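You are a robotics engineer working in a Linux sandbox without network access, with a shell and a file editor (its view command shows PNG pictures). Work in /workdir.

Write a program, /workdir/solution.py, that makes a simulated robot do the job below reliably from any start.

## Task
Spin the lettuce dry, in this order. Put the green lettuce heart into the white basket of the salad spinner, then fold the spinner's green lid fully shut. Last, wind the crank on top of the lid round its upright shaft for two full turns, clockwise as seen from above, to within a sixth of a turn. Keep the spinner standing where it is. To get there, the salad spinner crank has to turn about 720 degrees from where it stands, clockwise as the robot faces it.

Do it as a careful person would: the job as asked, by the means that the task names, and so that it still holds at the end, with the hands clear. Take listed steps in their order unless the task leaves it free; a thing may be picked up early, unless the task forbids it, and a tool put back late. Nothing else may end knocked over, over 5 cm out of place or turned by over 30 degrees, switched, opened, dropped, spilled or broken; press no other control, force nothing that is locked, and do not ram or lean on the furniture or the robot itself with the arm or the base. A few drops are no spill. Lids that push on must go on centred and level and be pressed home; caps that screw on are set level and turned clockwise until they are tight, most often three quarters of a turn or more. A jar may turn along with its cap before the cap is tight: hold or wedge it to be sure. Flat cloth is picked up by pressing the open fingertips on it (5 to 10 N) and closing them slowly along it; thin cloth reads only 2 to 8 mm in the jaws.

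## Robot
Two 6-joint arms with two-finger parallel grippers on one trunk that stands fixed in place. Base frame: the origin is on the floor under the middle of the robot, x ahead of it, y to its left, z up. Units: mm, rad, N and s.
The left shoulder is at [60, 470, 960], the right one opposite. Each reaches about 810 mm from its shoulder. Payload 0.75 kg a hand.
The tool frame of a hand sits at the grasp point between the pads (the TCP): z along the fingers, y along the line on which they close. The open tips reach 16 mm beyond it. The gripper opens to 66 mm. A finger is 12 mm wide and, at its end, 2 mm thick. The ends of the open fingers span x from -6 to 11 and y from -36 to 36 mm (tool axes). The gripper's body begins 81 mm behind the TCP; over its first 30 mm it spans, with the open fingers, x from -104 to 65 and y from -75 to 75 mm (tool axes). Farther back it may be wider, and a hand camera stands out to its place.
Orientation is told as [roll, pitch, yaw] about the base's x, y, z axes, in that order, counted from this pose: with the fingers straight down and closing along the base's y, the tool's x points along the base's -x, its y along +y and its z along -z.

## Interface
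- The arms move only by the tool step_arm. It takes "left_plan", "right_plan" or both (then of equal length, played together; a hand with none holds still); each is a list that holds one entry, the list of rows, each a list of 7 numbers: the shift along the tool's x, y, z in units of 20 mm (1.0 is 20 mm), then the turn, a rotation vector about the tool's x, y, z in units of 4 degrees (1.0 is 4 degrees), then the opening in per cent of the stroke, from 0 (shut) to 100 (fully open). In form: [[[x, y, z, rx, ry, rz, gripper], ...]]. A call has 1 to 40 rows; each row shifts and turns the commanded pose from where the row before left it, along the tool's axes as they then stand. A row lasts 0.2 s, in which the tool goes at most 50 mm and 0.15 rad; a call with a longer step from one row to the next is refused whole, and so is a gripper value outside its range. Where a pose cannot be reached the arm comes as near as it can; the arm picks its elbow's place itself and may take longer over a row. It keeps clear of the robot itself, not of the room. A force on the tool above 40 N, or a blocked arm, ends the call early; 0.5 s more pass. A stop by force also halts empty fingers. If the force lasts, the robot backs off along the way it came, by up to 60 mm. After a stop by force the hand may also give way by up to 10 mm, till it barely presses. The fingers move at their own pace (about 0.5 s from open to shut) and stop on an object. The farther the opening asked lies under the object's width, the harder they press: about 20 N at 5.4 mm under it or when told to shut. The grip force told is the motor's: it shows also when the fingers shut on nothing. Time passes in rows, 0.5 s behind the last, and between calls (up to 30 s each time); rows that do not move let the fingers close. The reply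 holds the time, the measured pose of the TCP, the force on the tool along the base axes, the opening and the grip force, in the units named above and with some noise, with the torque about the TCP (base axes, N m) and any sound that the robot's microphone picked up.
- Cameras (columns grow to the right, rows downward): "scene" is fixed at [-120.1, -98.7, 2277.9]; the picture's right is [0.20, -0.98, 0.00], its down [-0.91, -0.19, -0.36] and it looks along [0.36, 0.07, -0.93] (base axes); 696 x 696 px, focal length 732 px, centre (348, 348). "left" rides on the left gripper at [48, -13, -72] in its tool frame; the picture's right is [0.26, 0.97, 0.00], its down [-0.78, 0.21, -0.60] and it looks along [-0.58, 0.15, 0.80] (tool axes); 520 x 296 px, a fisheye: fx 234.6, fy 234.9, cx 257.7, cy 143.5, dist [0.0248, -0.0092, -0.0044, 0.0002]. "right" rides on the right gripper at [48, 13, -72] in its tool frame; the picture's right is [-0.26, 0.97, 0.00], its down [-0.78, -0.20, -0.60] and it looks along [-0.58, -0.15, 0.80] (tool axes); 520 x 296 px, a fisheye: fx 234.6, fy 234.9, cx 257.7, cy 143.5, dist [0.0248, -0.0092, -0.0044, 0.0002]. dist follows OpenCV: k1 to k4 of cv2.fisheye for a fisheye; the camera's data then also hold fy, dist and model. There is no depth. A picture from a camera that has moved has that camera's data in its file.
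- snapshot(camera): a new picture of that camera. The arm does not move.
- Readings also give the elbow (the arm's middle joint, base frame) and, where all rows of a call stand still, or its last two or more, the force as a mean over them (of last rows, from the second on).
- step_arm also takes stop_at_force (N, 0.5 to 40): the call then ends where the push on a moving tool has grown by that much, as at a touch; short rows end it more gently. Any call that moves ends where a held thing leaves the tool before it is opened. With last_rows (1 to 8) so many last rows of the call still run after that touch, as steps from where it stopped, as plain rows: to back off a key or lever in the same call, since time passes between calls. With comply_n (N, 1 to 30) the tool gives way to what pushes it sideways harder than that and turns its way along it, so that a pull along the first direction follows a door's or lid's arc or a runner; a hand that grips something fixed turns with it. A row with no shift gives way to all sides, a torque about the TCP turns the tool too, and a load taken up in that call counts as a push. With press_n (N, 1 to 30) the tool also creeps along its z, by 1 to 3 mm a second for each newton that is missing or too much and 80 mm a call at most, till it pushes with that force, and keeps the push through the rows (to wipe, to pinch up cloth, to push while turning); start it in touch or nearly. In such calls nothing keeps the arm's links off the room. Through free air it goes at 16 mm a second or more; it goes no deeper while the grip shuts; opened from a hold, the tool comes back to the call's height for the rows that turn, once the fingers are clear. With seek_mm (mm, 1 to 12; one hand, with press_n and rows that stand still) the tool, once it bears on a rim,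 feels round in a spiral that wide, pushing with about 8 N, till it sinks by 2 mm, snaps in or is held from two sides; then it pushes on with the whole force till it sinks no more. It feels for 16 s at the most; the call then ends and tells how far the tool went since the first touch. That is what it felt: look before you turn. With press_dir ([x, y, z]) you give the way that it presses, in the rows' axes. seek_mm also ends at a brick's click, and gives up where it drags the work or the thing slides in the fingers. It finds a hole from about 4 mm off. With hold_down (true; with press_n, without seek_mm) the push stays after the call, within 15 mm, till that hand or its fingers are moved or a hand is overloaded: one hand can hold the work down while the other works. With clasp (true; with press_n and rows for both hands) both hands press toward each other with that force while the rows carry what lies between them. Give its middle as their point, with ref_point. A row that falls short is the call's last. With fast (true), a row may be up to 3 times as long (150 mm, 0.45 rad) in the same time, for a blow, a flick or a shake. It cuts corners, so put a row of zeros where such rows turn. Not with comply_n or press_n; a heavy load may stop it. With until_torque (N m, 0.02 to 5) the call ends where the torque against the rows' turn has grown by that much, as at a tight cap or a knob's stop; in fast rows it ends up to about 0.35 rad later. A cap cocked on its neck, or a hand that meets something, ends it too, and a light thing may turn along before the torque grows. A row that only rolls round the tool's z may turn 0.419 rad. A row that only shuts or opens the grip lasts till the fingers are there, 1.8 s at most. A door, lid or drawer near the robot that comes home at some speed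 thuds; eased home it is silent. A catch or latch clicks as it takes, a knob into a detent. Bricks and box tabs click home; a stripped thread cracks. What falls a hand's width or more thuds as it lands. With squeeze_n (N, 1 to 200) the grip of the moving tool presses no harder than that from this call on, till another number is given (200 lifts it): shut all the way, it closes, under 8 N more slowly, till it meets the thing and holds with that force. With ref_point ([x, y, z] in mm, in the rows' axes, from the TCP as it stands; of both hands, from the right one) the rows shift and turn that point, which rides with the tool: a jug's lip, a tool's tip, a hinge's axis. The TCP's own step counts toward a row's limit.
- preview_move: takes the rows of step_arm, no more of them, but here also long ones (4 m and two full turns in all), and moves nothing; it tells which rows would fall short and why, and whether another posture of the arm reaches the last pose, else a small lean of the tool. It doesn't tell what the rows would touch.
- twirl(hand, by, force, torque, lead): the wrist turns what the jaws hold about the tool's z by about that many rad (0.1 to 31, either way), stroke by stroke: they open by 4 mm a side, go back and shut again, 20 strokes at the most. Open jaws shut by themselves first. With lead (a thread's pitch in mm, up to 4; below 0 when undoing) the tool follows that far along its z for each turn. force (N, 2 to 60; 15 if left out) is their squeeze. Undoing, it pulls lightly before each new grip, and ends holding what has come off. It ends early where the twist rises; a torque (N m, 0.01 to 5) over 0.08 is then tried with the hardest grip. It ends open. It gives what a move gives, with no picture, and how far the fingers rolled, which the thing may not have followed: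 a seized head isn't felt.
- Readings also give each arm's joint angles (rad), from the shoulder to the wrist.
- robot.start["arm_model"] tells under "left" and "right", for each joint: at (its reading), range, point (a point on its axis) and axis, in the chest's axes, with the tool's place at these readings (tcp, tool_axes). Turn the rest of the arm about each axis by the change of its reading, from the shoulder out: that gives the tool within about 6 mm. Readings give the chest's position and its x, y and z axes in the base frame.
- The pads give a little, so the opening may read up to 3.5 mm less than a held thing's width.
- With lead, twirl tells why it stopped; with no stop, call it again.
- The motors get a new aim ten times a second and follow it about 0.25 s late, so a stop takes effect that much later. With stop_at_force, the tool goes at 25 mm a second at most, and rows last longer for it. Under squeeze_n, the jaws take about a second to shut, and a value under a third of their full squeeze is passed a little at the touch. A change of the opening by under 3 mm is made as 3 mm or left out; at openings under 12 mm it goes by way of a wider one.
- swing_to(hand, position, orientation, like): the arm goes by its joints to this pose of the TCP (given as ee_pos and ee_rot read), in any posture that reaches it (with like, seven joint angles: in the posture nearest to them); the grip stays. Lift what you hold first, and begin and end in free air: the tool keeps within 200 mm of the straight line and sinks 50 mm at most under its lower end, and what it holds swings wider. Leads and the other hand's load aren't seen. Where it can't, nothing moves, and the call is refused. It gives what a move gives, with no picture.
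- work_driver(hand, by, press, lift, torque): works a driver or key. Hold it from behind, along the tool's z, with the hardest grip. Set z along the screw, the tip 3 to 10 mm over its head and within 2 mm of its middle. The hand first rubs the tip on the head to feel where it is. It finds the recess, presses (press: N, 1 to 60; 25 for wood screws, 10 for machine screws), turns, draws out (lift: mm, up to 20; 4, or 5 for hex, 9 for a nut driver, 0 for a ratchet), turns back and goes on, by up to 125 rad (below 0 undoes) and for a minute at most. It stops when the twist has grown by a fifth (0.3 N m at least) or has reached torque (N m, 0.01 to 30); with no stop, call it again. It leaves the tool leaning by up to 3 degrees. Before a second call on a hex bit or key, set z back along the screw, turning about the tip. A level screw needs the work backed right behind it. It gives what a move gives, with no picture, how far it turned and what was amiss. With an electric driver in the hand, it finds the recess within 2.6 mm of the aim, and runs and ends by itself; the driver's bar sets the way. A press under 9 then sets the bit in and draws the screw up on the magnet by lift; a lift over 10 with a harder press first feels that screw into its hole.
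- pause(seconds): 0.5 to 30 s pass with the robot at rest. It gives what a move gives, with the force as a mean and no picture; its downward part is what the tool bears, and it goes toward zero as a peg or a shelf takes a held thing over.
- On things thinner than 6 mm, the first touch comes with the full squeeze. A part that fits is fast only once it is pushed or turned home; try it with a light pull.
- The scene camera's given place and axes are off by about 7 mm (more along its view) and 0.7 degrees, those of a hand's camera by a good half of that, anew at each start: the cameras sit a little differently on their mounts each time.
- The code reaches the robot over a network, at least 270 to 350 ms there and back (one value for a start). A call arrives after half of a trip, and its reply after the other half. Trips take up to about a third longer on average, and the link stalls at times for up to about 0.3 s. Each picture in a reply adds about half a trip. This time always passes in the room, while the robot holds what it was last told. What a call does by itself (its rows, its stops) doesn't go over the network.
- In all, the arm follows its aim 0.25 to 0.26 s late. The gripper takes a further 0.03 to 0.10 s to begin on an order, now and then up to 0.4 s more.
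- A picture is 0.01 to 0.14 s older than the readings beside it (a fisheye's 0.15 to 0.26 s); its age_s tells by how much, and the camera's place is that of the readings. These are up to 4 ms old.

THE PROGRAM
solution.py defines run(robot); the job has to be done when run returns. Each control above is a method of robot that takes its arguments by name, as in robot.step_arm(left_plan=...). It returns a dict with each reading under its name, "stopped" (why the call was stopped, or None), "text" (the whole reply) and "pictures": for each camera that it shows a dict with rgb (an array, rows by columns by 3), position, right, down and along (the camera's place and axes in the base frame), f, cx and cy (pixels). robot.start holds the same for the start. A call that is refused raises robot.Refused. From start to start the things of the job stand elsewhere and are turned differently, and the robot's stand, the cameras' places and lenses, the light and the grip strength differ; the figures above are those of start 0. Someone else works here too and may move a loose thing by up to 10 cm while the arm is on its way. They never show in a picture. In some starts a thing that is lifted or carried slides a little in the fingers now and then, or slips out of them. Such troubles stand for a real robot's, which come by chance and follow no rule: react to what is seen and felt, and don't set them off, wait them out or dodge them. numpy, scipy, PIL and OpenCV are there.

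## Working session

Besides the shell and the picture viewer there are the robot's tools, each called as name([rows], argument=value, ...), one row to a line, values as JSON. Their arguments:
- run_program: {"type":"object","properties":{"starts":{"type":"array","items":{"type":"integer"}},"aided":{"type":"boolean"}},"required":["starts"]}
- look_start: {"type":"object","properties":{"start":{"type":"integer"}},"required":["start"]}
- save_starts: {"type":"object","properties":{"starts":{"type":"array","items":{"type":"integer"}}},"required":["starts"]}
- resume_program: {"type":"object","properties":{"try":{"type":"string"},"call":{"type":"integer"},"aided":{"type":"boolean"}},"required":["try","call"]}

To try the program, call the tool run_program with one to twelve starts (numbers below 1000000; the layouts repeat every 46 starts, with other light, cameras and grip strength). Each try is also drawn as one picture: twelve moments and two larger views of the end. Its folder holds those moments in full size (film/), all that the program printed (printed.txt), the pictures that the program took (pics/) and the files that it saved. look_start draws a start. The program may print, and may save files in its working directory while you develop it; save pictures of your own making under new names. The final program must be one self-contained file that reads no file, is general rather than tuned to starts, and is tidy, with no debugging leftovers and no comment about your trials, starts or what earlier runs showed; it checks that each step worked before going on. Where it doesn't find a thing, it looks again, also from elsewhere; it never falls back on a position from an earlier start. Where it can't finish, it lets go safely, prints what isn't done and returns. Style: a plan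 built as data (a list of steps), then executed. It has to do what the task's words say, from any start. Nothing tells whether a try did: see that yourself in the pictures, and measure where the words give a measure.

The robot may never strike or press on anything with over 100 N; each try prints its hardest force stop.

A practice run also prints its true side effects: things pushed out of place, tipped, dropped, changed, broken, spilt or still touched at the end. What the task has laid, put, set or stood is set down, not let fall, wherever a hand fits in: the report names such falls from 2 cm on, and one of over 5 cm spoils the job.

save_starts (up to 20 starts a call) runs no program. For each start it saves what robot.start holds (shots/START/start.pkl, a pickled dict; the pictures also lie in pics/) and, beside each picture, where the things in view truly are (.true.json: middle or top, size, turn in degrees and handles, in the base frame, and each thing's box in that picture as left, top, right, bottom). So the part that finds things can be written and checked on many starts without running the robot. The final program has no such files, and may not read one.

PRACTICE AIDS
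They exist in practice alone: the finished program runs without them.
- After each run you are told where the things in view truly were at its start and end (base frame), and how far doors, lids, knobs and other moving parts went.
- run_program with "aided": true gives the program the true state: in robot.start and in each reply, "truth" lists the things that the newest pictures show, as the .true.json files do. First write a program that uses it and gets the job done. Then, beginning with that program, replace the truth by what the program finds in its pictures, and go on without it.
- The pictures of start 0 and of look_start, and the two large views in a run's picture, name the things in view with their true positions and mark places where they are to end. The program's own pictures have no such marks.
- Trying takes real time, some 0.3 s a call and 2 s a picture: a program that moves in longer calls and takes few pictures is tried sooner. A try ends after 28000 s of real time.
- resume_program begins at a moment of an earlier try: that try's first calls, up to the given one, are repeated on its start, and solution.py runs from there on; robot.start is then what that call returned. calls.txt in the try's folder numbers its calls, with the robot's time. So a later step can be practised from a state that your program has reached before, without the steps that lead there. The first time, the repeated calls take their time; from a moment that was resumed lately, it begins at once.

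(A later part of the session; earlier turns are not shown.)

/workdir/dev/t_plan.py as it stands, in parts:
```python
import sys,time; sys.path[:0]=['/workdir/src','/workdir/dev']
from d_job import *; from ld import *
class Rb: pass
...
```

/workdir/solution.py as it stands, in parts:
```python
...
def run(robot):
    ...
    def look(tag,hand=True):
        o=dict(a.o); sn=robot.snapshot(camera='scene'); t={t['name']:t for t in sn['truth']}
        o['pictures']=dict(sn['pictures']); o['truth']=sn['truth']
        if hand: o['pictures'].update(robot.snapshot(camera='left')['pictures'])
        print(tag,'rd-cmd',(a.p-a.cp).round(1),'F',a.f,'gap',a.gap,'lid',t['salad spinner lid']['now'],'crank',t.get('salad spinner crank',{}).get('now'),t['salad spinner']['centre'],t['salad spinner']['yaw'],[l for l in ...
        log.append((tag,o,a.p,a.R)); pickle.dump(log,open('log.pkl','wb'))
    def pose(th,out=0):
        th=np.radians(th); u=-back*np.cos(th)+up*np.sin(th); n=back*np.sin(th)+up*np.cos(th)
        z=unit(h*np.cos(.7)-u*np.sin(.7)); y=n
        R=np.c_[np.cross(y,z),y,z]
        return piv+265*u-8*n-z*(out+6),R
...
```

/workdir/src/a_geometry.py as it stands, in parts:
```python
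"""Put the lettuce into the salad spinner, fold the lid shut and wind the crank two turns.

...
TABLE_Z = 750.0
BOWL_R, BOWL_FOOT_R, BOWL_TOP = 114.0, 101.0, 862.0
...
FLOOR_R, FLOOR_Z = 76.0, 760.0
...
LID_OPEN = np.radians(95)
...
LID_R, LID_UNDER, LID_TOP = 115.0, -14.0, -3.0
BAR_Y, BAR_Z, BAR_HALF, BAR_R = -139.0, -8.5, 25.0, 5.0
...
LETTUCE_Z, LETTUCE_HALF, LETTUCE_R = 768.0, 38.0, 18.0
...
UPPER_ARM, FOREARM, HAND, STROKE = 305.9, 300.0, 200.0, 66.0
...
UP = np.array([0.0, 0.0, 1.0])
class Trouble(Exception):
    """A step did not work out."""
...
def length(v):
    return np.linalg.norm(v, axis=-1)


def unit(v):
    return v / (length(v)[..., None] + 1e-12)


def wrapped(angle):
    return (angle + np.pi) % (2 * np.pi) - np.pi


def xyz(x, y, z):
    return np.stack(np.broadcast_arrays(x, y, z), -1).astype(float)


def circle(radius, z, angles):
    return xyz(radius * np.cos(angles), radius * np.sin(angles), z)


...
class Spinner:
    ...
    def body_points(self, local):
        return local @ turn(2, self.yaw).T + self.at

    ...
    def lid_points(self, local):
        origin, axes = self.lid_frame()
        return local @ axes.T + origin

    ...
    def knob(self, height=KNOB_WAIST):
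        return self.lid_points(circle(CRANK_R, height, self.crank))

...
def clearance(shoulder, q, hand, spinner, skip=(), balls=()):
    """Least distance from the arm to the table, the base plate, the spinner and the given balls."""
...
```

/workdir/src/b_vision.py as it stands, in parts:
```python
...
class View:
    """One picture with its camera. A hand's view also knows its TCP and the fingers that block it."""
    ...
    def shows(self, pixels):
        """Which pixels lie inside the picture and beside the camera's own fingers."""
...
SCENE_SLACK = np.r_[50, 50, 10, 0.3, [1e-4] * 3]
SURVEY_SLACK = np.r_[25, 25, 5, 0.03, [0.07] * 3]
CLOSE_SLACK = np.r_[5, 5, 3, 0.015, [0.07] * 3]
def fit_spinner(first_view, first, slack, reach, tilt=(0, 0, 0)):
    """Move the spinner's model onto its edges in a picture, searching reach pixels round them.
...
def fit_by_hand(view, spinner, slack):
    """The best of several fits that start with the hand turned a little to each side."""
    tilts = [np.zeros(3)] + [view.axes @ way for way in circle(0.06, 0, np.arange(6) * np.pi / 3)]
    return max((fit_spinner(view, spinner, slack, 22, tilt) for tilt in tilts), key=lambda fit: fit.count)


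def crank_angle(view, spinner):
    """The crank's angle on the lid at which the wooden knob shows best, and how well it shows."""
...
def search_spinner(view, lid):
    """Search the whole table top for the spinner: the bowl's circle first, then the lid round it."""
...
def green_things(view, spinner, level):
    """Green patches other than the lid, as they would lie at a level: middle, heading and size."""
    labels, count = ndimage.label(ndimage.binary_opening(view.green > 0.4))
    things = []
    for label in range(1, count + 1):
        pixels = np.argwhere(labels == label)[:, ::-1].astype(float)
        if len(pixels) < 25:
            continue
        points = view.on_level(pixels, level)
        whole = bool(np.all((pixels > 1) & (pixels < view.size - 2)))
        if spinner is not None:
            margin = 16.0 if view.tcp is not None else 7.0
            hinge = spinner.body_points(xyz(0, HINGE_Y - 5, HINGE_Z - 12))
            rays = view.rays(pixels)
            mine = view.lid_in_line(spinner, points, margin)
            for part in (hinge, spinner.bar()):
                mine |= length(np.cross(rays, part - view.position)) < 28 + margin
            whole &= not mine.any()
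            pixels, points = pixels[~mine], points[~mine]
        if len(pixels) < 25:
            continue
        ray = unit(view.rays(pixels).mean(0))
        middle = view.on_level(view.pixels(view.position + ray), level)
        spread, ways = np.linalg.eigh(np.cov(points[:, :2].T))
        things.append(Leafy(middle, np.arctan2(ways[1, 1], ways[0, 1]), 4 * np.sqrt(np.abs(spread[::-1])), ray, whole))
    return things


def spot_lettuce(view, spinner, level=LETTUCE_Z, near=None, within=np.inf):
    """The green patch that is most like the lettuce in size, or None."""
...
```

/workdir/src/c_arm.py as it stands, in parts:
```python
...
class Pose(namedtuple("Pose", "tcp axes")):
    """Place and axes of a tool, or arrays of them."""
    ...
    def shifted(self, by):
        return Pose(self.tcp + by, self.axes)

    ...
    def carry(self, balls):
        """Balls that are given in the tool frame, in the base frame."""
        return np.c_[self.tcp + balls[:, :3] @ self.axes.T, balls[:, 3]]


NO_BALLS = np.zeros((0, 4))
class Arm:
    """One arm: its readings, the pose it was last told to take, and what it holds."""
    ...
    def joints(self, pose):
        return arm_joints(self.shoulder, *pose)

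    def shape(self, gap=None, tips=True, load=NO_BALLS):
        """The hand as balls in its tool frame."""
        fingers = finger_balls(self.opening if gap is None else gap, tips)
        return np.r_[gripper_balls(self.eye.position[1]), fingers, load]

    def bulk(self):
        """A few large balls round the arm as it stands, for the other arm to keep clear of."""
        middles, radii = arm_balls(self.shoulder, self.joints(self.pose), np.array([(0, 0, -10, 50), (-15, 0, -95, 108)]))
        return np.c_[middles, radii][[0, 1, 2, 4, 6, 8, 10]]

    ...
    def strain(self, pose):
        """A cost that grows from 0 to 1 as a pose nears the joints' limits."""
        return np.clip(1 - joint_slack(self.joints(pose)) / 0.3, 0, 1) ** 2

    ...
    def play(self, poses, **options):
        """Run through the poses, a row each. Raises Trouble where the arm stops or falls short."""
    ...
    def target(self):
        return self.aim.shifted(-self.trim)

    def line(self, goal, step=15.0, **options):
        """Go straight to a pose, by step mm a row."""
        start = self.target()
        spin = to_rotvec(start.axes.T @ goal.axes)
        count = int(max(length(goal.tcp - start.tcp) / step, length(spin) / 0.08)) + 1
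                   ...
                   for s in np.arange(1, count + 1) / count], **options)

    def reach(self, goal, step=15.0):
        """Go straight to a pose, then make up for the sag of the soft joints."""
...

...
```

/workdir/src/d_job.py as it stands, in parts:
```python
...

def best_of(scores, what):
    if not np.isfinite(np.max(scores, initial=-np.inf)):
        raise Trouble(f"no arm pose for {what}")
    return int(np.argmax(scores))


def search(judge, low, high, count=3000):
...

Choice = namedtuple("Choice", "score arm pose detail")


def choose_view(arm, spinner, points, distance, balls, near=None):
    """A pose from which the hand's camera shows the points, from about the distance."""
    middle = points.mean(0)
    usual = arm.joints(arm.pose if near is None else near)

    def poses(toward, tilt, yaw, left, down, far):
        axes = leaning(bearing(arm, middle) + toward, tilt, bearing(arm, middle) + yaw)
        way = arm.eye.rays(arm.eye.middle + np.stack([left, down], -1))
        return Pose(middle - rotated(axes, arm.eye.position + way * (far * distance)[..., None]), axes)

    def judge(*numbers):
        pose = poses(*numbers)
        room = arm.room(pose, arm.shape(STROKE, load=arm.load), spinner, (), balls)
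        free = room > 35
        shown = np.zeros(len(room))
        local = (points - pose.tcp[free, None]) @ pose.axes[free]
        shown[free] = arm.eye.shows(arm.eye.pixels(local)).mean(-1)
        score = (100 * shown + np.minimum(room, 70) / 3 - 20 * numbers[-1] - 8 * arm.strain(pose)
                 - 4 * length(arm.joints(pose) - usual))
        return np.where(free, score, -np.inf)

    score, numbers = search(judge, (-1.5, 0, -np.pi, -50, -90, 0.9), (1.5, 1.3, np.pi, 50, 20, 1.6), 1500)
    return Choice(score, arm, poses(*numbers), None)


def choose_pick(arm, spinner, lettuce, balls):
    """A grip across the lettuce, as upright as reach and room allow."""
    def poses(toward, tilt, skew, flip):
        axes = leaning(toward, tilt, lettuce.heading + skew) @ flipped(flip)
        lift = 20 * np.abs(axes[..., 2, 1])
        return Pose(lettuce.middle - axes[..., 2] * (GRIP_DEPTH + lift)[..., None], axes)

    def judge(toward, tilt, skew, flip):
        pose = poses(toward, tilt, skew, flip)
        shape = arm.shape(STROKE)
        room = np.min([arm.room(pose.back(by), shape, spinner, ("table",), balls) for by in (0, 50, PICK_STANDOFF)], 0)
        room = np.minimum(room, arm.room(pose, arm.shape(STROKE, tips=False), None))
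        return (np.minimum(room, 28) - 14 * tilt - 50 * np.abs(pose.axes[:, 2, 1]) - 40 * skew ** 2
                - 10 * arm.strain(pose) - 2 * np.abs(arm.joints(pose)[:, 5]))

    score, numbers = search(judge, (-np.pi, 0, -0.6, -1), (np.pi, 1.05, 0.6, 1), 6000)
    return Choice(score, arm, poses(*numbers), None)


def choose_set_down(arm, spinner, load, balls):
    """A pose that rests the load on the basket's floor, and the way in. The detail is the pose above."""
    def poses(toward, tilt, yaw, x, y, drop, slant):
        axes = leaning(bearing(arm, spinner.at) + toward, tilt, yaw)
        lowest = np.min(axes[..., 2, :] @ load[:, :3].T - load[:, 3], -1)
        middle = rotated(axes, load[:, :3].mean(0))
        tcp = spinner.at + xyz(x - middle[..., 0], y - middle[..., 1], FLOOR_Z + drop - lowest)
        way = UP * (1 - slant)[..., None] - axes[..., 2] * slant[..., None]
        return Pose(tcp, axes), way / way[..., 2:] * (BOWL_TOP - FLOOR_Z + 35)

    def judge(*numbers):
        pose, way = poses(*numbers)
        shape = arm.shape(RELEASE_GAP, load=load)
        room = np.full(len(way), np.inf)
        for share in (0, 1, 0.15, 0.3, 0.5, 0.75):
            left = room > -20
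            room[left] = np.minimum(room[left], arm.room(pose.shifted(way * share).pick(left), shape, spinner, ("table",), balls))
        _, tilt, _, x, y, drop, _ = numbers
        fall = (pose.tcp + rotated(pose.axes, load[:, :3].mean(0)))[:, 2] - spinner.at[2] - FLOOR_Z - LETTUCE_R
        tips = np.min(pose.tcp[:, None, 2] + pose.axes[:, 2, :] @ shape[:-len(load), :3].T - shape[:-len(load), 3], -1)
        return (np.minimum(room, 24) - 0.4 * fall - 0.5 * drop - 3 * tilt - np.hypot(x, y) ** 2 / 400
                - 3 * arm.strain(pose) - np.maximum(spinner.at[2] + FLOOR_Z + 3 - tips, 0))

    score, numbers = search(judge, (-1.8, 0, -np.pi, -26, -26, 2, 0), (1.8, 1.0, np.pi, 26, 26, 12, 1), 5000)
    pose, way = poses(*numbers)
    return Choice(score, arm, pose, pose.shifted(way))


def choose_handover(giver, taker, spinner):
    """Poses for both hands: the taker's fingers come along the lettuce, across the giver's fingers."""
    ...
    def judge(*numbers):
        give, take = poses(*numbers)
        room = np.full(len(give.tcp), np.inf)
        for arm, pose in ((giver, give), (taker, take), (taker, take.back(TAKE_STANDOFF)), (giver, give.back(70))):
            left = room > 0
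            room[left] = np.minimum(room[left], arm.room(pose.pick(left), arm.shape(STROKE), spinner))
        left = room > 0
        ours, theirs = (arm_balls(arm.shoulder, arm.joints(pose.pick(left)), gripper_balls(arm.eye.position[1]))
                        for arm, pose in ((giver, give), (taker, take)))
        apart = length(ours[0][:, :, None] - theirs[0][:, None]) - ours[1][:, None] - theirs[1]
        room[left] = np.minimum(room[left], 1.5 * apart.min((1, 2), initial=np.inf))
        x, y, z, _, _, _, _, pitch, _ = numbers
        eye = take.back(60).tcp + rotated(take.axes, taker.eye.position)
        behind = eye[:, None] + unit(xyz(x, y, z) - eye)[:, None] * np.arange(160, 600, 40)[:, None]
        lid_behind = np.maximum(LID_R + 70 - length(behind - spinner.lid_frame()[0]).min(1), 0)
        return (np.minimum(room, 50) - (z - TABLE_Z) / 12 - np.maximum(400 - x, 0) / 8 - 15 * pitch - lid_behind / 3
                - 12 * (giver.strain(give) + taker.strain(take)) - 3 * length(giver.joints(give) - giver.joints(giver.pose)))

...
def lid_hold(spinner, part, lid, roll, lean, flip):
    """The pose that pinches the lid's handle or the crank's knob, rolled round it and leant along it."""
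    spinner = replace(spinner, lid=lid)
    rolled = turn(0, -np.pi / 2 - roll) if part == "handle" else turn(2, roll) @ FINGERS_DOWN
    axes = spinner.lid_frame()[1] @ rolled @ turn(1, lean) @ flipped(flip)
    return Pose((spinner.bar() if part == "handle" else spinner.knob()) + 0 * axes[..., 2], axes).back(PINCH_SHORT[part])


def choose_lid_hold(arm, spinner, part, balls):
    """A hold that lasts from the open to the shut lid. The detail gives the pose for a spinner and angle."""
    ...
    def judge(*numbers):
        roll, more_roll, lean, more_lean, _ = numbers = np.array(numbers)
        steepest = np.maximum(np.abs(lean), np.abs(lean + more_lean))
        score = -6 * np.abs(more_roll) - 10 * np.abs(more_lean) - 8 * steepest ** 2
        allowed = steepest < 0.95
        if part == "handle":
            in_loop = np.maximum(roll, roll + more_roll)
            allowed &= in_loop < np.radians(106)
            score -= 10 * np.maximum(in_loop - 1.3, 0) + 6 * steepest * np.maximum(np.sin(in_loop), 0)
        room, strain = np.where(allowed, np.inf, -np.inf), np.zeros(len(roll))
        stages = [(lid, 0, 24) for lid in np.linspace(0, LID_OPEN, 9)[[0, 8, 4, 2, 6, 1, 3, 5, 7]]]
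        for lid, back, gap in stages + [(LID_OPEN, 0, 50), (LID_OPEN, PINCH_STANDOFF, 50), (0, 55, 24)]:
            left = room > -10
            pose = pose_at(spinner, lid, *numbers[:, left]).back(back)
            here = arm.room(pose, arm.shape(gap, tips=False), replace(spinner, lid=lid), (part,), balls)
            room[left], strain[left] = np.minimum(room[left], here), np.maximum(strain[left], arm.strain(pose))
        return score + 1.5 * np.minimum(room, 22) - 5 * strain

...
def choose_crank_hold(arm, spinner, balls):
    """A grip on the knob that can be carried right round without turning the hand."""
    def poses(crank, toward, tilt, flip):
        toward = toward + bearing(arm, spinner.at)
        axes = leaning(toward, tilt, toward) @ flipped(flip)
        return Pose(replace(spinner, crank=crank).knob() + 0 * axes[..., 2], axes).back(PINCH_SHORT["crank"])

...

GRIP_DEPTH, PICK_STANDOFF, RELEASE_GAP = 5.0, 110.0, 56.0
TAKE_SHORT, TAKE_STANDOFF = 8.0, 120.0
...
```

```bash
cd /workdir; python3 - <<'E'
s=open('src/d_job.py').read()
a=s.index('GRIP_DEPTH, PICK_STANDOFF, RELEASE_GAP'); s=s[:a].rstrip()+'\n'
s=s.replace('''def best_of(scores, what):
    if not np.isfinite(np.max(scores, initial=-np.inf)):
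        raise Trouble(f"no arm pose for {what}")
    return int(np.argmax(scores))

''','''GRIP_DEPTH, PICK_STANDOFF, RELEASE_GAP = 5.0, 100.0, 56.0
TAKE_SHORT, TAKE_STANDOFF = 8.0, 120.0
PINCH_STANDOFF = 75.0
# How far the TCP stays short of a part, the opening to come and to go with, and the gap that holds it.
Pinch = namedtuple("Pinch", "short come go least most")
PINCHES = {"handle": Pinch(2.0, 36.0, 22.0, 4.0, 18.0), "crank": Pinch(3.0, 60.0, 50.0, 14.0, 34.0)}
Choice = namedtuple("Choice", "score arm pose detail")


def best_of(choices, what):
    best = max(choices, key=lambda choice: choice.score)
    if not np.isfinite(best.score):
        raise Trouble(f"no arm pose for {what}")
    return best

''')
s=s.replace('''Choice = namedtuple("Choice", "score arm pose detail")


def choose_view''','''def choose_view''')
s=s.replace("PINCH_SHORT[part]","PINCHES[part].short").replace('PINCH_SHORT["crank"]','PINCHES["crank"].short')
s=s.replace("- 10 * arm.strain(pose) - 2 * np.abs(arm.joints(pose)[:, 5]))","- 10 * arm.strain(pose) - 2 * length(arm.joints(pose) - arm.joints(arm.pose)))")
s=s.replace("- np.maximum(400 - x, 0) / 8 -","- np.abs(400 - x) / 8 -")
s=s.replace("score -= 10 * np.maximum(in_loop - 1.3, 0) + 6 * steepest * np.maximum(np.sin(in_loop), 0)",
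 "score -= (10 * np.maximum(in_loop - 1.3, 0) + 6 * steepest * np.maximum(np.sin(in_loop), 0)\n                      + 10 * np.maximum(np.abs(roll) - 0.6, 0))")
s=s.replace("return Choice(score, arm, pose, pose.shifted(way))",'''room = arm.room(Pose(pose.tcp + way * np.array([[0], [0.25], [0.5]]), pose.axes), arm.shape(RELEASE_GAP), spinner, ("table",))
    return Choice(score, arm, pose, (pose.shifted(way), room.min()))''').replace("The detail is the pose above.","The detail is the pose above and the clearance.")
open('src/d_choose.py','w').write(s)
s=open('src/b_vision.py').read()
s=s.replace("whole = bool(np.all((pixels > 1) & (pixels < view.size - 2)))","whole = view.shows(pixels).mean() > 0.98")
open('src/b_vision.py','w').write(s)
E
rm src/d_job.py; sed -i 's/from d_job/from d_choose/' dev/t_plan.py
cat > src/e_job.py <<'E'
from d_choose import *  # BUILD-DROP


# ---------------------------------------------------------------- the steps

TURNS = -4 * np.pi
LETTUCE_SQUEEZE, LID_SQUEEZE, KNOB_SQUEEZE = 6.0, 10.0, 6.0
KNOB_PENALTY, ROOM_WANTED = 16.0, 15.0


def lettuce_balls(middle, way):
    """The lettuce as three balls along a direction."""
    return np.c_[middle + np.outer([-1, 0, 1], way) * (LETTUCE_HALF - LETTUCE_R), [LETTUCE_R] * 3]


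def held_balls(pose, lettuce):
    """The lettuce in the tool frame of a hand that has shut on it at this pose."""
    way = circle(1, 0, lettuce.heading) @ pose.axes * [1, 0, 1]
    return lettuce_balls((lettuce.middle - pose.tcp) @ pose.axes * [1, 0, 1], unit(way))


TAKEN_BALLS = lettuce_balls(TAKE_SHORT * UP, UP)


class Job:
    """What is known of the room and of the work so far, and the steps that act on it."""

    def __init__(self, robot):
        self.robot = robot
        self.arms = [Arm(robot, "left"), Arm(robot, "right")]
        self.spinner = self.lettuce = self.picker = self.placer = None
        self.lettuce_is_in = False
        self.measured = {}
        self.way_out = {}
        self.crank_start = self.wound = None

    # -- helpers

    def other(self, arm):
        return self.arms[self.arms[0] is arm]

    def holder(self):
        return next((arm for arm in self.arms if len(arm.load)), None)

    def travel(self, arm, pose):
        arm.travel(pose, self.spinner, self.other(arm).bulk())

    def park(self, arm):
        if length(arm.target().tcp - arm.home.tcp) > 30:
            self.travel(arm, arm.home)

    def withdraw(self, arm):
        """Open the fingers, unless they carry the lettuce, and leave by the way that was noted."""
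        if arm.side in self.way_out:
            opening, shift = self.way_out.pop(arm.side)
            if not len(arm.load):
                arm.grip(opening)
            arm.line(arm.target().shifted(shift))

    def check_load(self, arm):
        if arm.gap < 12:
            raise Trouble("the lettuce is not in the fingers")

    def scene(self):
        return View(self.robot.snapshot(camera="scene")["pictures"]["scene"])

    def table_views(self):
        """Views of the table: the scene camera's, then each free hand's from a few places."""
        yield self.scene()
        for x, y in ((400, 0), (400, 250), (620, 0), (620, 250), (400, 450)):
            for arm in self.arms[::-1]:
                if not len(arm.load):
                    middle = xyz(x, y * np.sign(arm.shoulder[1]), TABLE_Z)
                    unknown = [] if self.spinner else [np.r_[450, 0, 700, 470]]
                    points = middle + circle(150, 0, np.arange(12) * np.pi / 6)
                    view = choose_view(arm, self.spinner, points, 480, np.r_[self.other(arm).bulk(), np.reshape(unknown, (-1, 4))])
                    if np.isfinite(view.score):
                        self.travel(arm, view.pose)
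                        yield arm.look()
                        self.park(arm)

    def spinner_in(self, view):
        """The spinner as a view shows it, lid open or shut, or None."""
        fits = []
        for lid in (LID_OPEN, 0.0):
            guess = search_spinner(view, lid)
            if lid == 0 and self.spinner is not None:
                guess = replace(guess, yaw=self.spinner.yaw, crank=self.spinner.crank)
            if view.tcp is None:
                fit = fit_spinner(view, guess, SCENE_SLACK, 10)
            else:
                fit = fit_by_hand(view, guess, SURVEY_SLACK * [2, 2, 1, 3, 1, 1, 1])
            if fit.lid_share > 0.4 and (lid == 0 or fit.bowl_share > 0.45) and fit.count > 45:
                fits.append(fit)
        best = max(fits, key=lambda fit: fit.count, default=None)
        return best and replace(best.spinner, at=best.spinner.at * [1, 1, 0])

    def find_spinner(self):
        for arm in self.arms:
            if not len(arm.load):
                self.park(arm)
        self.measured.clear()
        for view in self.table_views():
            spinner = self.spinner_in(view)
            if spinner:
                self.spinner = spinner
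                return
        raise Trouble("no spinner in sight")

    def measure_spinner(self, arm, near=None):
        """Look at the whole spinner with a hand's camera, so that its place holds for that hand."""
        spinner, angles = self.spinner, np.arange(16) * np.pi / 8
        points = np.r_[spinner.lid_points(np.r_[circle(LID_R + 15, 0, angles), [[0, BAR_Y - 15, 0]] * 4]),
                       spinner.body_points(circle(BOWL_R + 15, BOWL_TOP, angles))]
        distance = 400 if spinner.lid else 300
        view = best_of([choose_view(arm, spinner, points, distance, self.other(arm).bulk(), near)], "a look at the spinner")
        self.travel(arm, view.pose)
        fit = fit_by_hand(arm.look(), replace(spinner, at=spinner.at * [1, 1, 0]), SURVEY_SLACK)
        print("  survey", arm.side, (fit.spinner.at - spinner.at).round(1), fit[2:])  # DEV
        if fit.lid_share < 0.45 or fit.count < 50 or (spinner.lid and fit.bowl_share < 0.45):
            raise Trouble("the spinner is not where it was seen")
        self.spinner = self.measured[arm.side] = fit.spinner
        return fit.view

    def check_spinner(self, arm):
        """A last look from close by: takes up small errors, and notices a spinner that has been moved."""
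        view = arm.look()
        view.fingers = np.r_[view.fingers, arm.pose.carry(arm.load + [0, 0, 0, 12])]
        fit = fit_by_hand(view, self.spinner, CLOSE_SLACK)
        print("  close", arm.side, (fit.spinner.at - self.spinner.at).round(1), fit[2:])  # DEV
        if fit.count >= 12 and max(fit.lid_share, fit.bowl_share) > 0.5 and length(fit.spinner.at - self.spinner.at) < 15:
            self.spinner = fit.spinner
            return fit.view
        fit = fit_spinner(self.scene(), self.spinner, SCENE_SLACK, 20)
        if fit.count < 45 or length(fit.spinner.at - self.spinner.at) > 45:
            raise Trouble("the spinner is not where it was seen")
        return view

    def see_crank(self, view):
        angle, score = crank_angle(view, self.spinner)
        print("  crank", np.degrees(angle).round(), round(score, 2))  # DEV
        if score < 0.25:
            raise Trouble("the crank's knob is not in sight")
        self.spinner = replace(self.spinner, crank=angle)

    def in_basket(self, view):
        level = FLOOR_Z + LETTUCE_R
        return spot_lettuce(view, self.spinner, level, xyz(*self.spinner.at[:2], level), FLOOR_R + 10) is not None

    def pinch(self, arm, part, pose, squeeze):
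        """Go in from the stand-off and shut the fingers on the lid's handle or on the knob."""
        pinch = PINCHES[part]
        arm.reach(pose.back(28))
        self.way_out[arm.side] = pinch.come, -PINCH_STANDOFF * pose.axes[:, 2]
        arm.reach(pose, 8)
        if not pinch.least < arm.grip(0, squeeze) < pinch.most:
            raise Trouble(f"the fingers missed the {part}")

    # -- steps

    def find_lettuce(self):
        if self.spinner.lid == 0:
            raise Trouble("the lid is shut before the lettuce is in")
        if self.holder():
            return
        for view in self.table_views():
            self.lettuce_is_in = self.in_basket(view)
            self.lettuce = spot_lettuce(view, self.spinner)
            if self.lettuce_is_in or self.lettuce:
                return
        raise Trouble("no lettuce in sight")

    def share_out(self):
        """Choose the hand that picks and the hand that sets down, and let them measure the spinner."""
        if self.lettuce_is_in:
            return
        self.picker = self.holder()
        if self.picker:
            load = self.picker.load
        else:
            pick = best_of([choose_pick(arm, self.spinner, self.lettuce, ()) for arm in self.arms], "the lettuce")
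            self.picker, load = pick.arm, held_balls(pick.pose, self.lettuce)
        self.placer, helper = self.picker, self.other(self.picker)
        room = choose_set_down(self.picker, self.spinner, load, ()).detail[1]
        if room < ROOM_WANTED and choose_set_down(helper, self.spinner, TAKEN_BALLS, ()).detail[1] > room + 5:
            self.placer = helper
            self.measure_spinner(helper)
            self.park(helper)
        print("  room", round(room), self.picker.side, self.placer.side)  # DEV
        self.measure_spinner(self.picker)

    def pick_lettuce(self):
        if self.lettuce_is_in or self.holder():
            return
        arm = self.picker
        arm.opening = STROKE
        for height in [PICK_STANDOFF] * 4:
            grip = best_of([choose_pick(arm, self.spinner, self.lettuce, ())], "the lettuce").pose
            self.travel(arm, grip.back(height).shifted(20 * grip.axes[:, 0]))
            if self.follow_lettuce(arm, 160) < 20:
                break
        grip = best_of([choose_pick(arm, self.spinner, self.lettuce, ())], "the lettuce").pose
        self.way_out[arm.side] = STROKE, 60 * UP
        arm.reach(grip.back(45))
        before = self.lettuce.middle
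        if self.follow_lettuce(arm, 60) > 20:
            raise Trouble("the lettuce has moved")
        grip = grip.shifted(self.lettuce.middle - before)
        self.way_out[arm.side] = STROKE, 50 * UP - 50 * grip.axes[:, 2]
        arm.reach(grip, 10)
        arm.grip(0, LETTUCE_SQUEEZE)
        self.check_load(arm)
        arm.load = held_balls(arm.pose, self.lettuce)
        self.withdraw(arm)
        self.check_load(arm)

    def follow_lettuce(self, arm, within):
        """Find the lettuce again under the hand. Gives how far it lies from where it was expected."""
        seen = spot_lettuce(arm.look(), self.spinner, near=self.lettuce.middle, within=within)
        if seen is None:
            raise Trouble("the lettuce is not where it was seen")
        swing = abs(wrapped(2 * (seen.heading - self.lettuce.heading))) / 2
        moved = max(length(seen.middle - self.lettuce.middle), LETTUCE_HALF * swing)
        print("  lettuce", seen.middle.round(), np.degrees(seen.heading).round(), seen.size.round(), seen.whole, round(moved))  # DEV
        self.lettuce = seen
        return moved

    def hand_over(self):
        if self.lettuce_is_in or self.holder() is self.placer:
            return
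        giver, taker = self.picker, self.placer
        choice = best_of([choose_handover(giver, taker, self.spinner)], "handing over")
        self.travel(giver, choice.detail)
        self.check_load(giver)
        offset = self.measured[taker.side].at - self.measured[giver.side].at
        middle = giver.pose.carry(giver.load)[1, :3] + offset * (length(offset) < 30)
        taker.opening = STROKE

        def take(back):
            return Pose(middle, choice.pose.axes).back(TAKE_SHORT + back)

        taker.travel(take(TAKE_STANDOFF), self.spinner, giver.bulk() - [0, 0, 0, 25])
        for back in (TAKE_STANDOFF, 55):
            self.way_out[taker.side] = STROKE, -80 * choice.pose.axes[:, 2]
            taker.reach(take(back))
            middle = held_middle(taker.look(), self.spinner, middle)
        taker.reach(take(0), 10)
        taker.grip(0, LETTUCE_SQUEEZE)
        if taker.gap < 12:
            raise Trouble("the second hand missed the lettuce")
        taker.load, giver.load = TAKEN_BALLS, NO_BALLS
        self.way_out[giver.side] = STROKE, -70 * choice.detail.axes[:, 2] + 15 * choice.pose.axes[:, 2]
        self.withdraw(giver)
        self.withdraw(taker)
        self.check_load(taker)
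        self.spinner = self.measured[taker.side]
        giver.travel(giver.home, self.spinner, taker.bulk() - [0, 0, 0, 25])

    def set_lettuce_down(self):
        if self.lettuce_is_in:
            return
        arm, planned = self.placer, self.spinner
        choice = best_of([choose_set_down(arm, planned, arm.load, self.other(arm).bulk())], "the basket")
        above, room = choice.detail
        if room < 0:
            raise Trouble("no room for the hand in the basket")
        self.travel(arm, above)
        arm.reach(above)
        self.check_load(arm)
        self.check_spinner(arm)
        shift, way = self.spinner.at - planned.at, above.tcp - choice.pose.tcp
        self.way_out[arm.side] = RELEASE_GAP, way
        arm.reach(choice.pose.shifted(shift + 0.3 * way))
        arm.reach(choice.pose.shifted(shift), 8)
        arm.load = NO_BALLS
        self.way_out[arm.side] = min(STROKE, arm.gap + 16), way
        self.withdraw(arm)
        arm.opening = STROKE
        self.lettuce_is_in = self.in_basket(arm.look())
        if not self.lettuce_is_in:
            raise Trouble("the lettuce does not show in the basket")

    def fold_lid(self):
        if self.spinner.lid == 0:
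            return
        choices = [choose_lid_hold(arm, self.spinner, part, ()) for arm in self.arms for part in PINCHES]
        choice = best_of([c._replace(score=c.score - KNOB_PENALTY * (c.detail[0] == "crank")) for c in choices], "the lid")
        arm, (part, hold) = choice.arm, choice.detail
        print("  lid", arm.side, part, round(choice.score))  # DEV
        self.park(self.other(arm))
        self.measure_spinner(arm, choice.pose)
        part, hold = best_of([choose_lid_hold(arm, self.spinner, part, ())], "the lid").detail
        arm.opening = PINCHES[part].come
        self.travel(arm, hold(self.spinner, LID_OPEN).back(PINCH_STANDOFF))
        view = self.check_spinner(arm)
        if part == "crank":
            self.see_crank(view)
        self.pinch(arm, part, hold(self.spinner, LID_OPEN), LID_SQUEEZE)
        self.way_out[arm.side] = PINCHES[part].go, -55 * hold(self.spinner, 0).axes[:, 2]
        arm.play([hold(self.spinner, lid) for lid in np.radians(np.r_[94, 92, 89:7:-3, 6, 4.5])])
        shut = hold(self.spinner, 0)
        for press in (0, 4, 8, 12):
            if "click" in arm.heard:
                break
            arm.line(shut.shifted(-press * UP), 3)
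        print("  shut", arm.heard, press, (arm.pose.tcp - shut.tcp).round(1), arm.gap)  # DEV
        self.spinner = replace(self.spinner, lid=0.0)
        self.withdraw(arm)

    def wind_crank(self):
        choice = best_of([choose_crank_hold(arm, self.spinner, ()) for arm in self.arms], "the crank")
        arm = choice.arm
        self.park(self.other(arm))
        for _ in range(4):
            arm.opening = PINCHES["crank"].come
            self.see_crank(self.measure_spinner(arm, choice.pose))
            if self.wound is None:
                self.crank_start, self.wound = self.spinner.crank, 0.0
            self.wound += wrapped(self.spinner.crank - self.crank_start - self.wound)
            print("  wound", np.degrees(self.wound).round())  # DEV
            if abs(TURNS - self.wound) < np.radians(20):
                return
            self.carry_knob_round(arm, TURNS - self.wound)
        raise Trouble("the crank does not follow the hand")

    def carry_knob_round(self, arm, by):
        axes = best_of([choose_crank_hold(arm, self.spinner, ())], "the crank").pose.axes

        def grip(turned):
            return Pose(replace(self.spinner, crank=self.spinner.crank + turned).knob(), axes).back(PINCHES["crank"].short)

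        self.travel(arm, grip(0).back(PINCH_STANDOFF))
        self.see_crank(self.check_spinner(arm))
        self.pinch(arm, "crank", grip(0), KNOB_SQUEEZE)
        strokes = np.array_split(np.linspace(0, by, int(abs(by) / 0.17) + 2)[1:], int(abs(by) / 2.2) + 1)
        before = self.wound
        for stroke in strokes:
            arm.play([grip(turned) for turned in stroke])
            if arm.gap < PINCHES["crank"].least:
                break
            self.wound = before + stroke[-1]
        self.spinner = replace(self.spinner, crank=self.crank_start + self.wound)
        self.withdraw(arm)

    def clear_hands(self):
        for arm in self.arms:
            self.park(arm)

    def back_off(self):
        """After trouble: leave what the hands are at, and forget a load that is no longer there."""
        for arm in self.arms:
            try:
                if len(arm.load) and arm.grip(0) < 12:
                    arm.load = NO_BALLS
                self.withdraw(arm)
            except Trouble as trouble:
                print(f"backing off: {trouble}")


# ---------------------------------------------------------------- the plan

Step = namedtuple("Step", "name act again_from")
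LOOK, LOOK_AGAIN = "find the spinner", "see where the spinner stands now"
PLAN = [
    Step(LOOK, Job.find_spinner, LOOK),
    Step("find the lettuce", Job.find_lettuce, LOOK),
    Step("share out the work between the hands", Job.share_out, LOOK),
    Step("pick up the lettuce", Job.pick_lettuce, LOOK),
    Step("pass the lettuce to the hand that fits into the basket", Job.hand_over, LOOK),
    Step("set the lettuce down in the basket", Job.set_lettuce_down, LOOK),
    Step("fold the lid shut", Job.fold_lid, LOOK),
    Step("wind the crank two turns clockwise", Job.wind_crank, LOOK),
    Step("take the hands clear", Job.clear_hands, "take the hands clear"),
]
TRIES = 4


def run(robot):
    job = Job(robot)
    names = [step.name for step in PLAN]
    failures = dict.fromkeys(names, 0)
    index = 0
    while index < len(PLAN):
        step = PLAN[index]
        try:
            print("STEP", step.name)  # DEV
            step.act(job)
            index += 1
        except Trouble as trouble:
            print(f"{step.name}: {trouble}")
            job.back_off()
            failures[step.name] += 1
            if failures[step.name] == TRIES:
                print("Not done: " + "; ".join(names[index:]))
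                return
            index = names.index(step.again_from)
    print("Done: the lettuce is in the basket, the lid is shut and the crank has made two turns.")
E
cat >> src/b_vision.py <<'E'


def held_middle(view, spinner, expected):
    """Where the lettuce in the other hand is: the point on its line of sight nearest to the expected one."""
    far = length(expected - view.position)
    things = green_things(view, None, expected[2] - 1000)
    misses = [length(view.position + far * thing.ray - expected) for thing in things]
    if min(misses, default=np.inf) > 35:
        raise Trouble("the lettuce does not show in the other hand")
    ray = things[int(np.argmin(misses))].ray
    print("  held", (view.position + ray * (ray @ (expected - view.position)) - expected).round(1))  # DEV
    return view.position + ray * (ray @ (expected - view.position))
E
cat > dev/hook.py <<'E'


import pickle as _pickle
class _Spy:
    def __init__(s,r): s.r=r; s.start=r.start; s.Refused=r.Refused; s.log=[]; s.last=r.start; s.n=0
    def __getattr__(s,name):
        def call(**kw):
            o=getattr(s.r,name)(**kw); s.n+=1
            if name=='snapshot':
                d={k:v for k,v in s.last.items() if k not in('arm_model','text')}; d['pictures']=o['pictures']; d['truth']=o.get('truth'); d['n']=s.n
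                d['spinner']=_job[0].spinner and dict(_job[0].spinner.__dict__); s.log.append(d)
            elif 'time_s' in o:
                s.last=o
                for side in('left','right'):
                    if side+'_plan' in kw or kw.get('hand')==side:
                        a=[a for a in _job[0].arms if a.side==side][0]
                        odd=[l for l in o['text'].split('\n') if not l.startswith(('left_','right_','chest','time','left joints','right joints'))]
                        _calls.write(f"{s.n} t{o['time_s']} {side} {name} n{len(kw.get(side+'_plan',[[]])[0])} {o[side+'_ee_pos']} miss {(o[side+'_ee_pos']-a.target().tcp).round(1)} F{o[side+'_ft_force']} gap {o[side+'_finger_gap']} {odd}\n"); _calls.flush()
                        if odd: print('  !',s.n,odd)
            return o
        return call
_job=[]; _init=Job.__init__
def _i(s,r): _job.append(s); _init(s,r)
Job.__init__=_i; _run=run; _calls=open('moves.txt','w')
def run(robot):
    np.set_printoptions(legacy='1.25',suppress=True)
    spy=_Spy(robot)
    try: _run(spy)
    finally: _pickle.dump(spy.log,open('log.pkl','wb'))
E
cat > dev/build.py <<'E'
import sys,glob
dev=len(sys.argv)>1
out=''
for f in sorted(glob.glob('/workdir/src/?_*.py')):
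    for l in open(f):
        if 'BUILD-DROP' in l or (not dev and l.rstrip().endswith('# DEV')): continue
        out+=l
if dev: out+=open('/workdir/dev/hook.py').read()
open('/workdir/solution.py','w').write(out); compile(out,'s','exec')
E
python3 dev/build.py dev
```

```text
(no output)
```

run_program(starts=[2])

```text
start 2: the program ran to its end; ended at 124 s after 58 calls; force stops 0; side effects: none; picture: runs/007_start2/film.png
truly, at the start (base frame, mm): lettuce heart middle [404.0, -415.0, 766.0]; salad spinner middle [402.0, -94.0, 806.0], turned -26.0 degrees; salad spinner lid middle [456.0, 17.0, 1001.0], turned to 95.0 degrees (shut 0.0, open 95.0); salad spinner crank middle [509.0, 38.0, 996.0], turned to 0.0 degrees (shut 0.0, open 360.0)
truly, at the end (base frame, mm): salad spinner middle [405.0, -102.0, 806.0], turned -20.0 degrees; salad spinner lid middle [402.0, -111.0, 870.0], turned to -0.0 degrees (shut 0.0, open 95.0); salad spinner crank middle [436.0, -126.0, 912.0], turned to -6.5 degrees (shut 0.0, open 360.0)
truly, parts that move: salad spinner lid turns from 0 (shut) to 95 (open) degrees: 95 at the start, -0 to 95 on the way, -0 at the end; salad spinner crank turns from 0 (shut) to 360 (open) degrees: 0 at the start, -6.5 to 0.1 on the way, -6.5 at the end; salad spinner basket turns from 0 (shut) to 360 (open) degrees: 0.1 at the start, -19.5 to 0.4 on the way, -19.5 at the end
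STEP find the spinner
STEP find the lettuce
STEP share out the work between the hands
  room 18 right right
  survey right [  4.1 -24.8  -1.4] (0.9716981132075472, 0.9495798319327731, 216)
STEP pick up the lettuce
  lettuce [ 397. -425.  768.] -166.0 [76. 45.] True 40
  lettuce [ 394. -424.  768.] -164.0 [76. 43.] True 3
  lettuce [ 394. -420.  768.] -162.0 [76. 44.] True 4
STEP pass the lettuce to the hand that fits into the basket
STEP set the lettuce down in the basket
  close right [ 1.8  4.4 -0.1] (0.45, 0.9354838709677419, 38)
set the lettuce down in the basket: the lettuce does not show in the basket
STEP find the spinner
STEP find the lettuce
STEP share out the work between the hands
STEP pick up the lettuce
STEP pass the lettuce to the hand that fits into the basket
STEP set the lettuce down in the basket
STEP fold the lid shut
  lid right handle 23
  survey right [  9.6 -29.7   4.5] (0.8301886792452831, 0.7053571428571429, 167)
  close right [-6.7  5.6 -7.2] (0.7575757575757576, 0.9491525423728814, 162)
  ! 38 ['heard: click']
  shut click 4 [ 2.8 -0.3 10.6] 9.9
STEP wind the crank two turns clockwise
  survey right [  8.1 -15.3  13.8] (0.9183673469387755, 0.15, 93)
  crank 61.0 0.48
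  wound 0.0
  close right [-2.4 -2.7 -5.8] (1.0, 0.0, 40)
  crank 12.0 0.92
  ! 50 ['stopped in row 4 (right hand): the held thing left the tool; the commanded pose is now the measured one']
wind the crank two turns clockwise: right arm: stopped in row 4 (right hand): the held thing left the tool; the commanded pose is now the measured one
STEP find the spinner
STEP find the lettuce
find the lettuce: the lid is shut before the lettuce is in
STEP find the spinner
STEP find the lettuce
find the lettuce: the lid is shut before the lettuce is in
STEP find the spinner
STEP find the lettuce
find the lettuce: the lid is shut before the lettuce is in
STEP find the spinner
STEP find the lettuce
find the lettuce: the lid is shut before the lettuce is in
Not done: find the lettuce; share out the work between the hands; pick up the lettuce; pass the lettuce to the hand that fits into the basket; set the lettuce down in the basket; fold the lid shut; wind the crank two turns clockwise; take the hands clear
```

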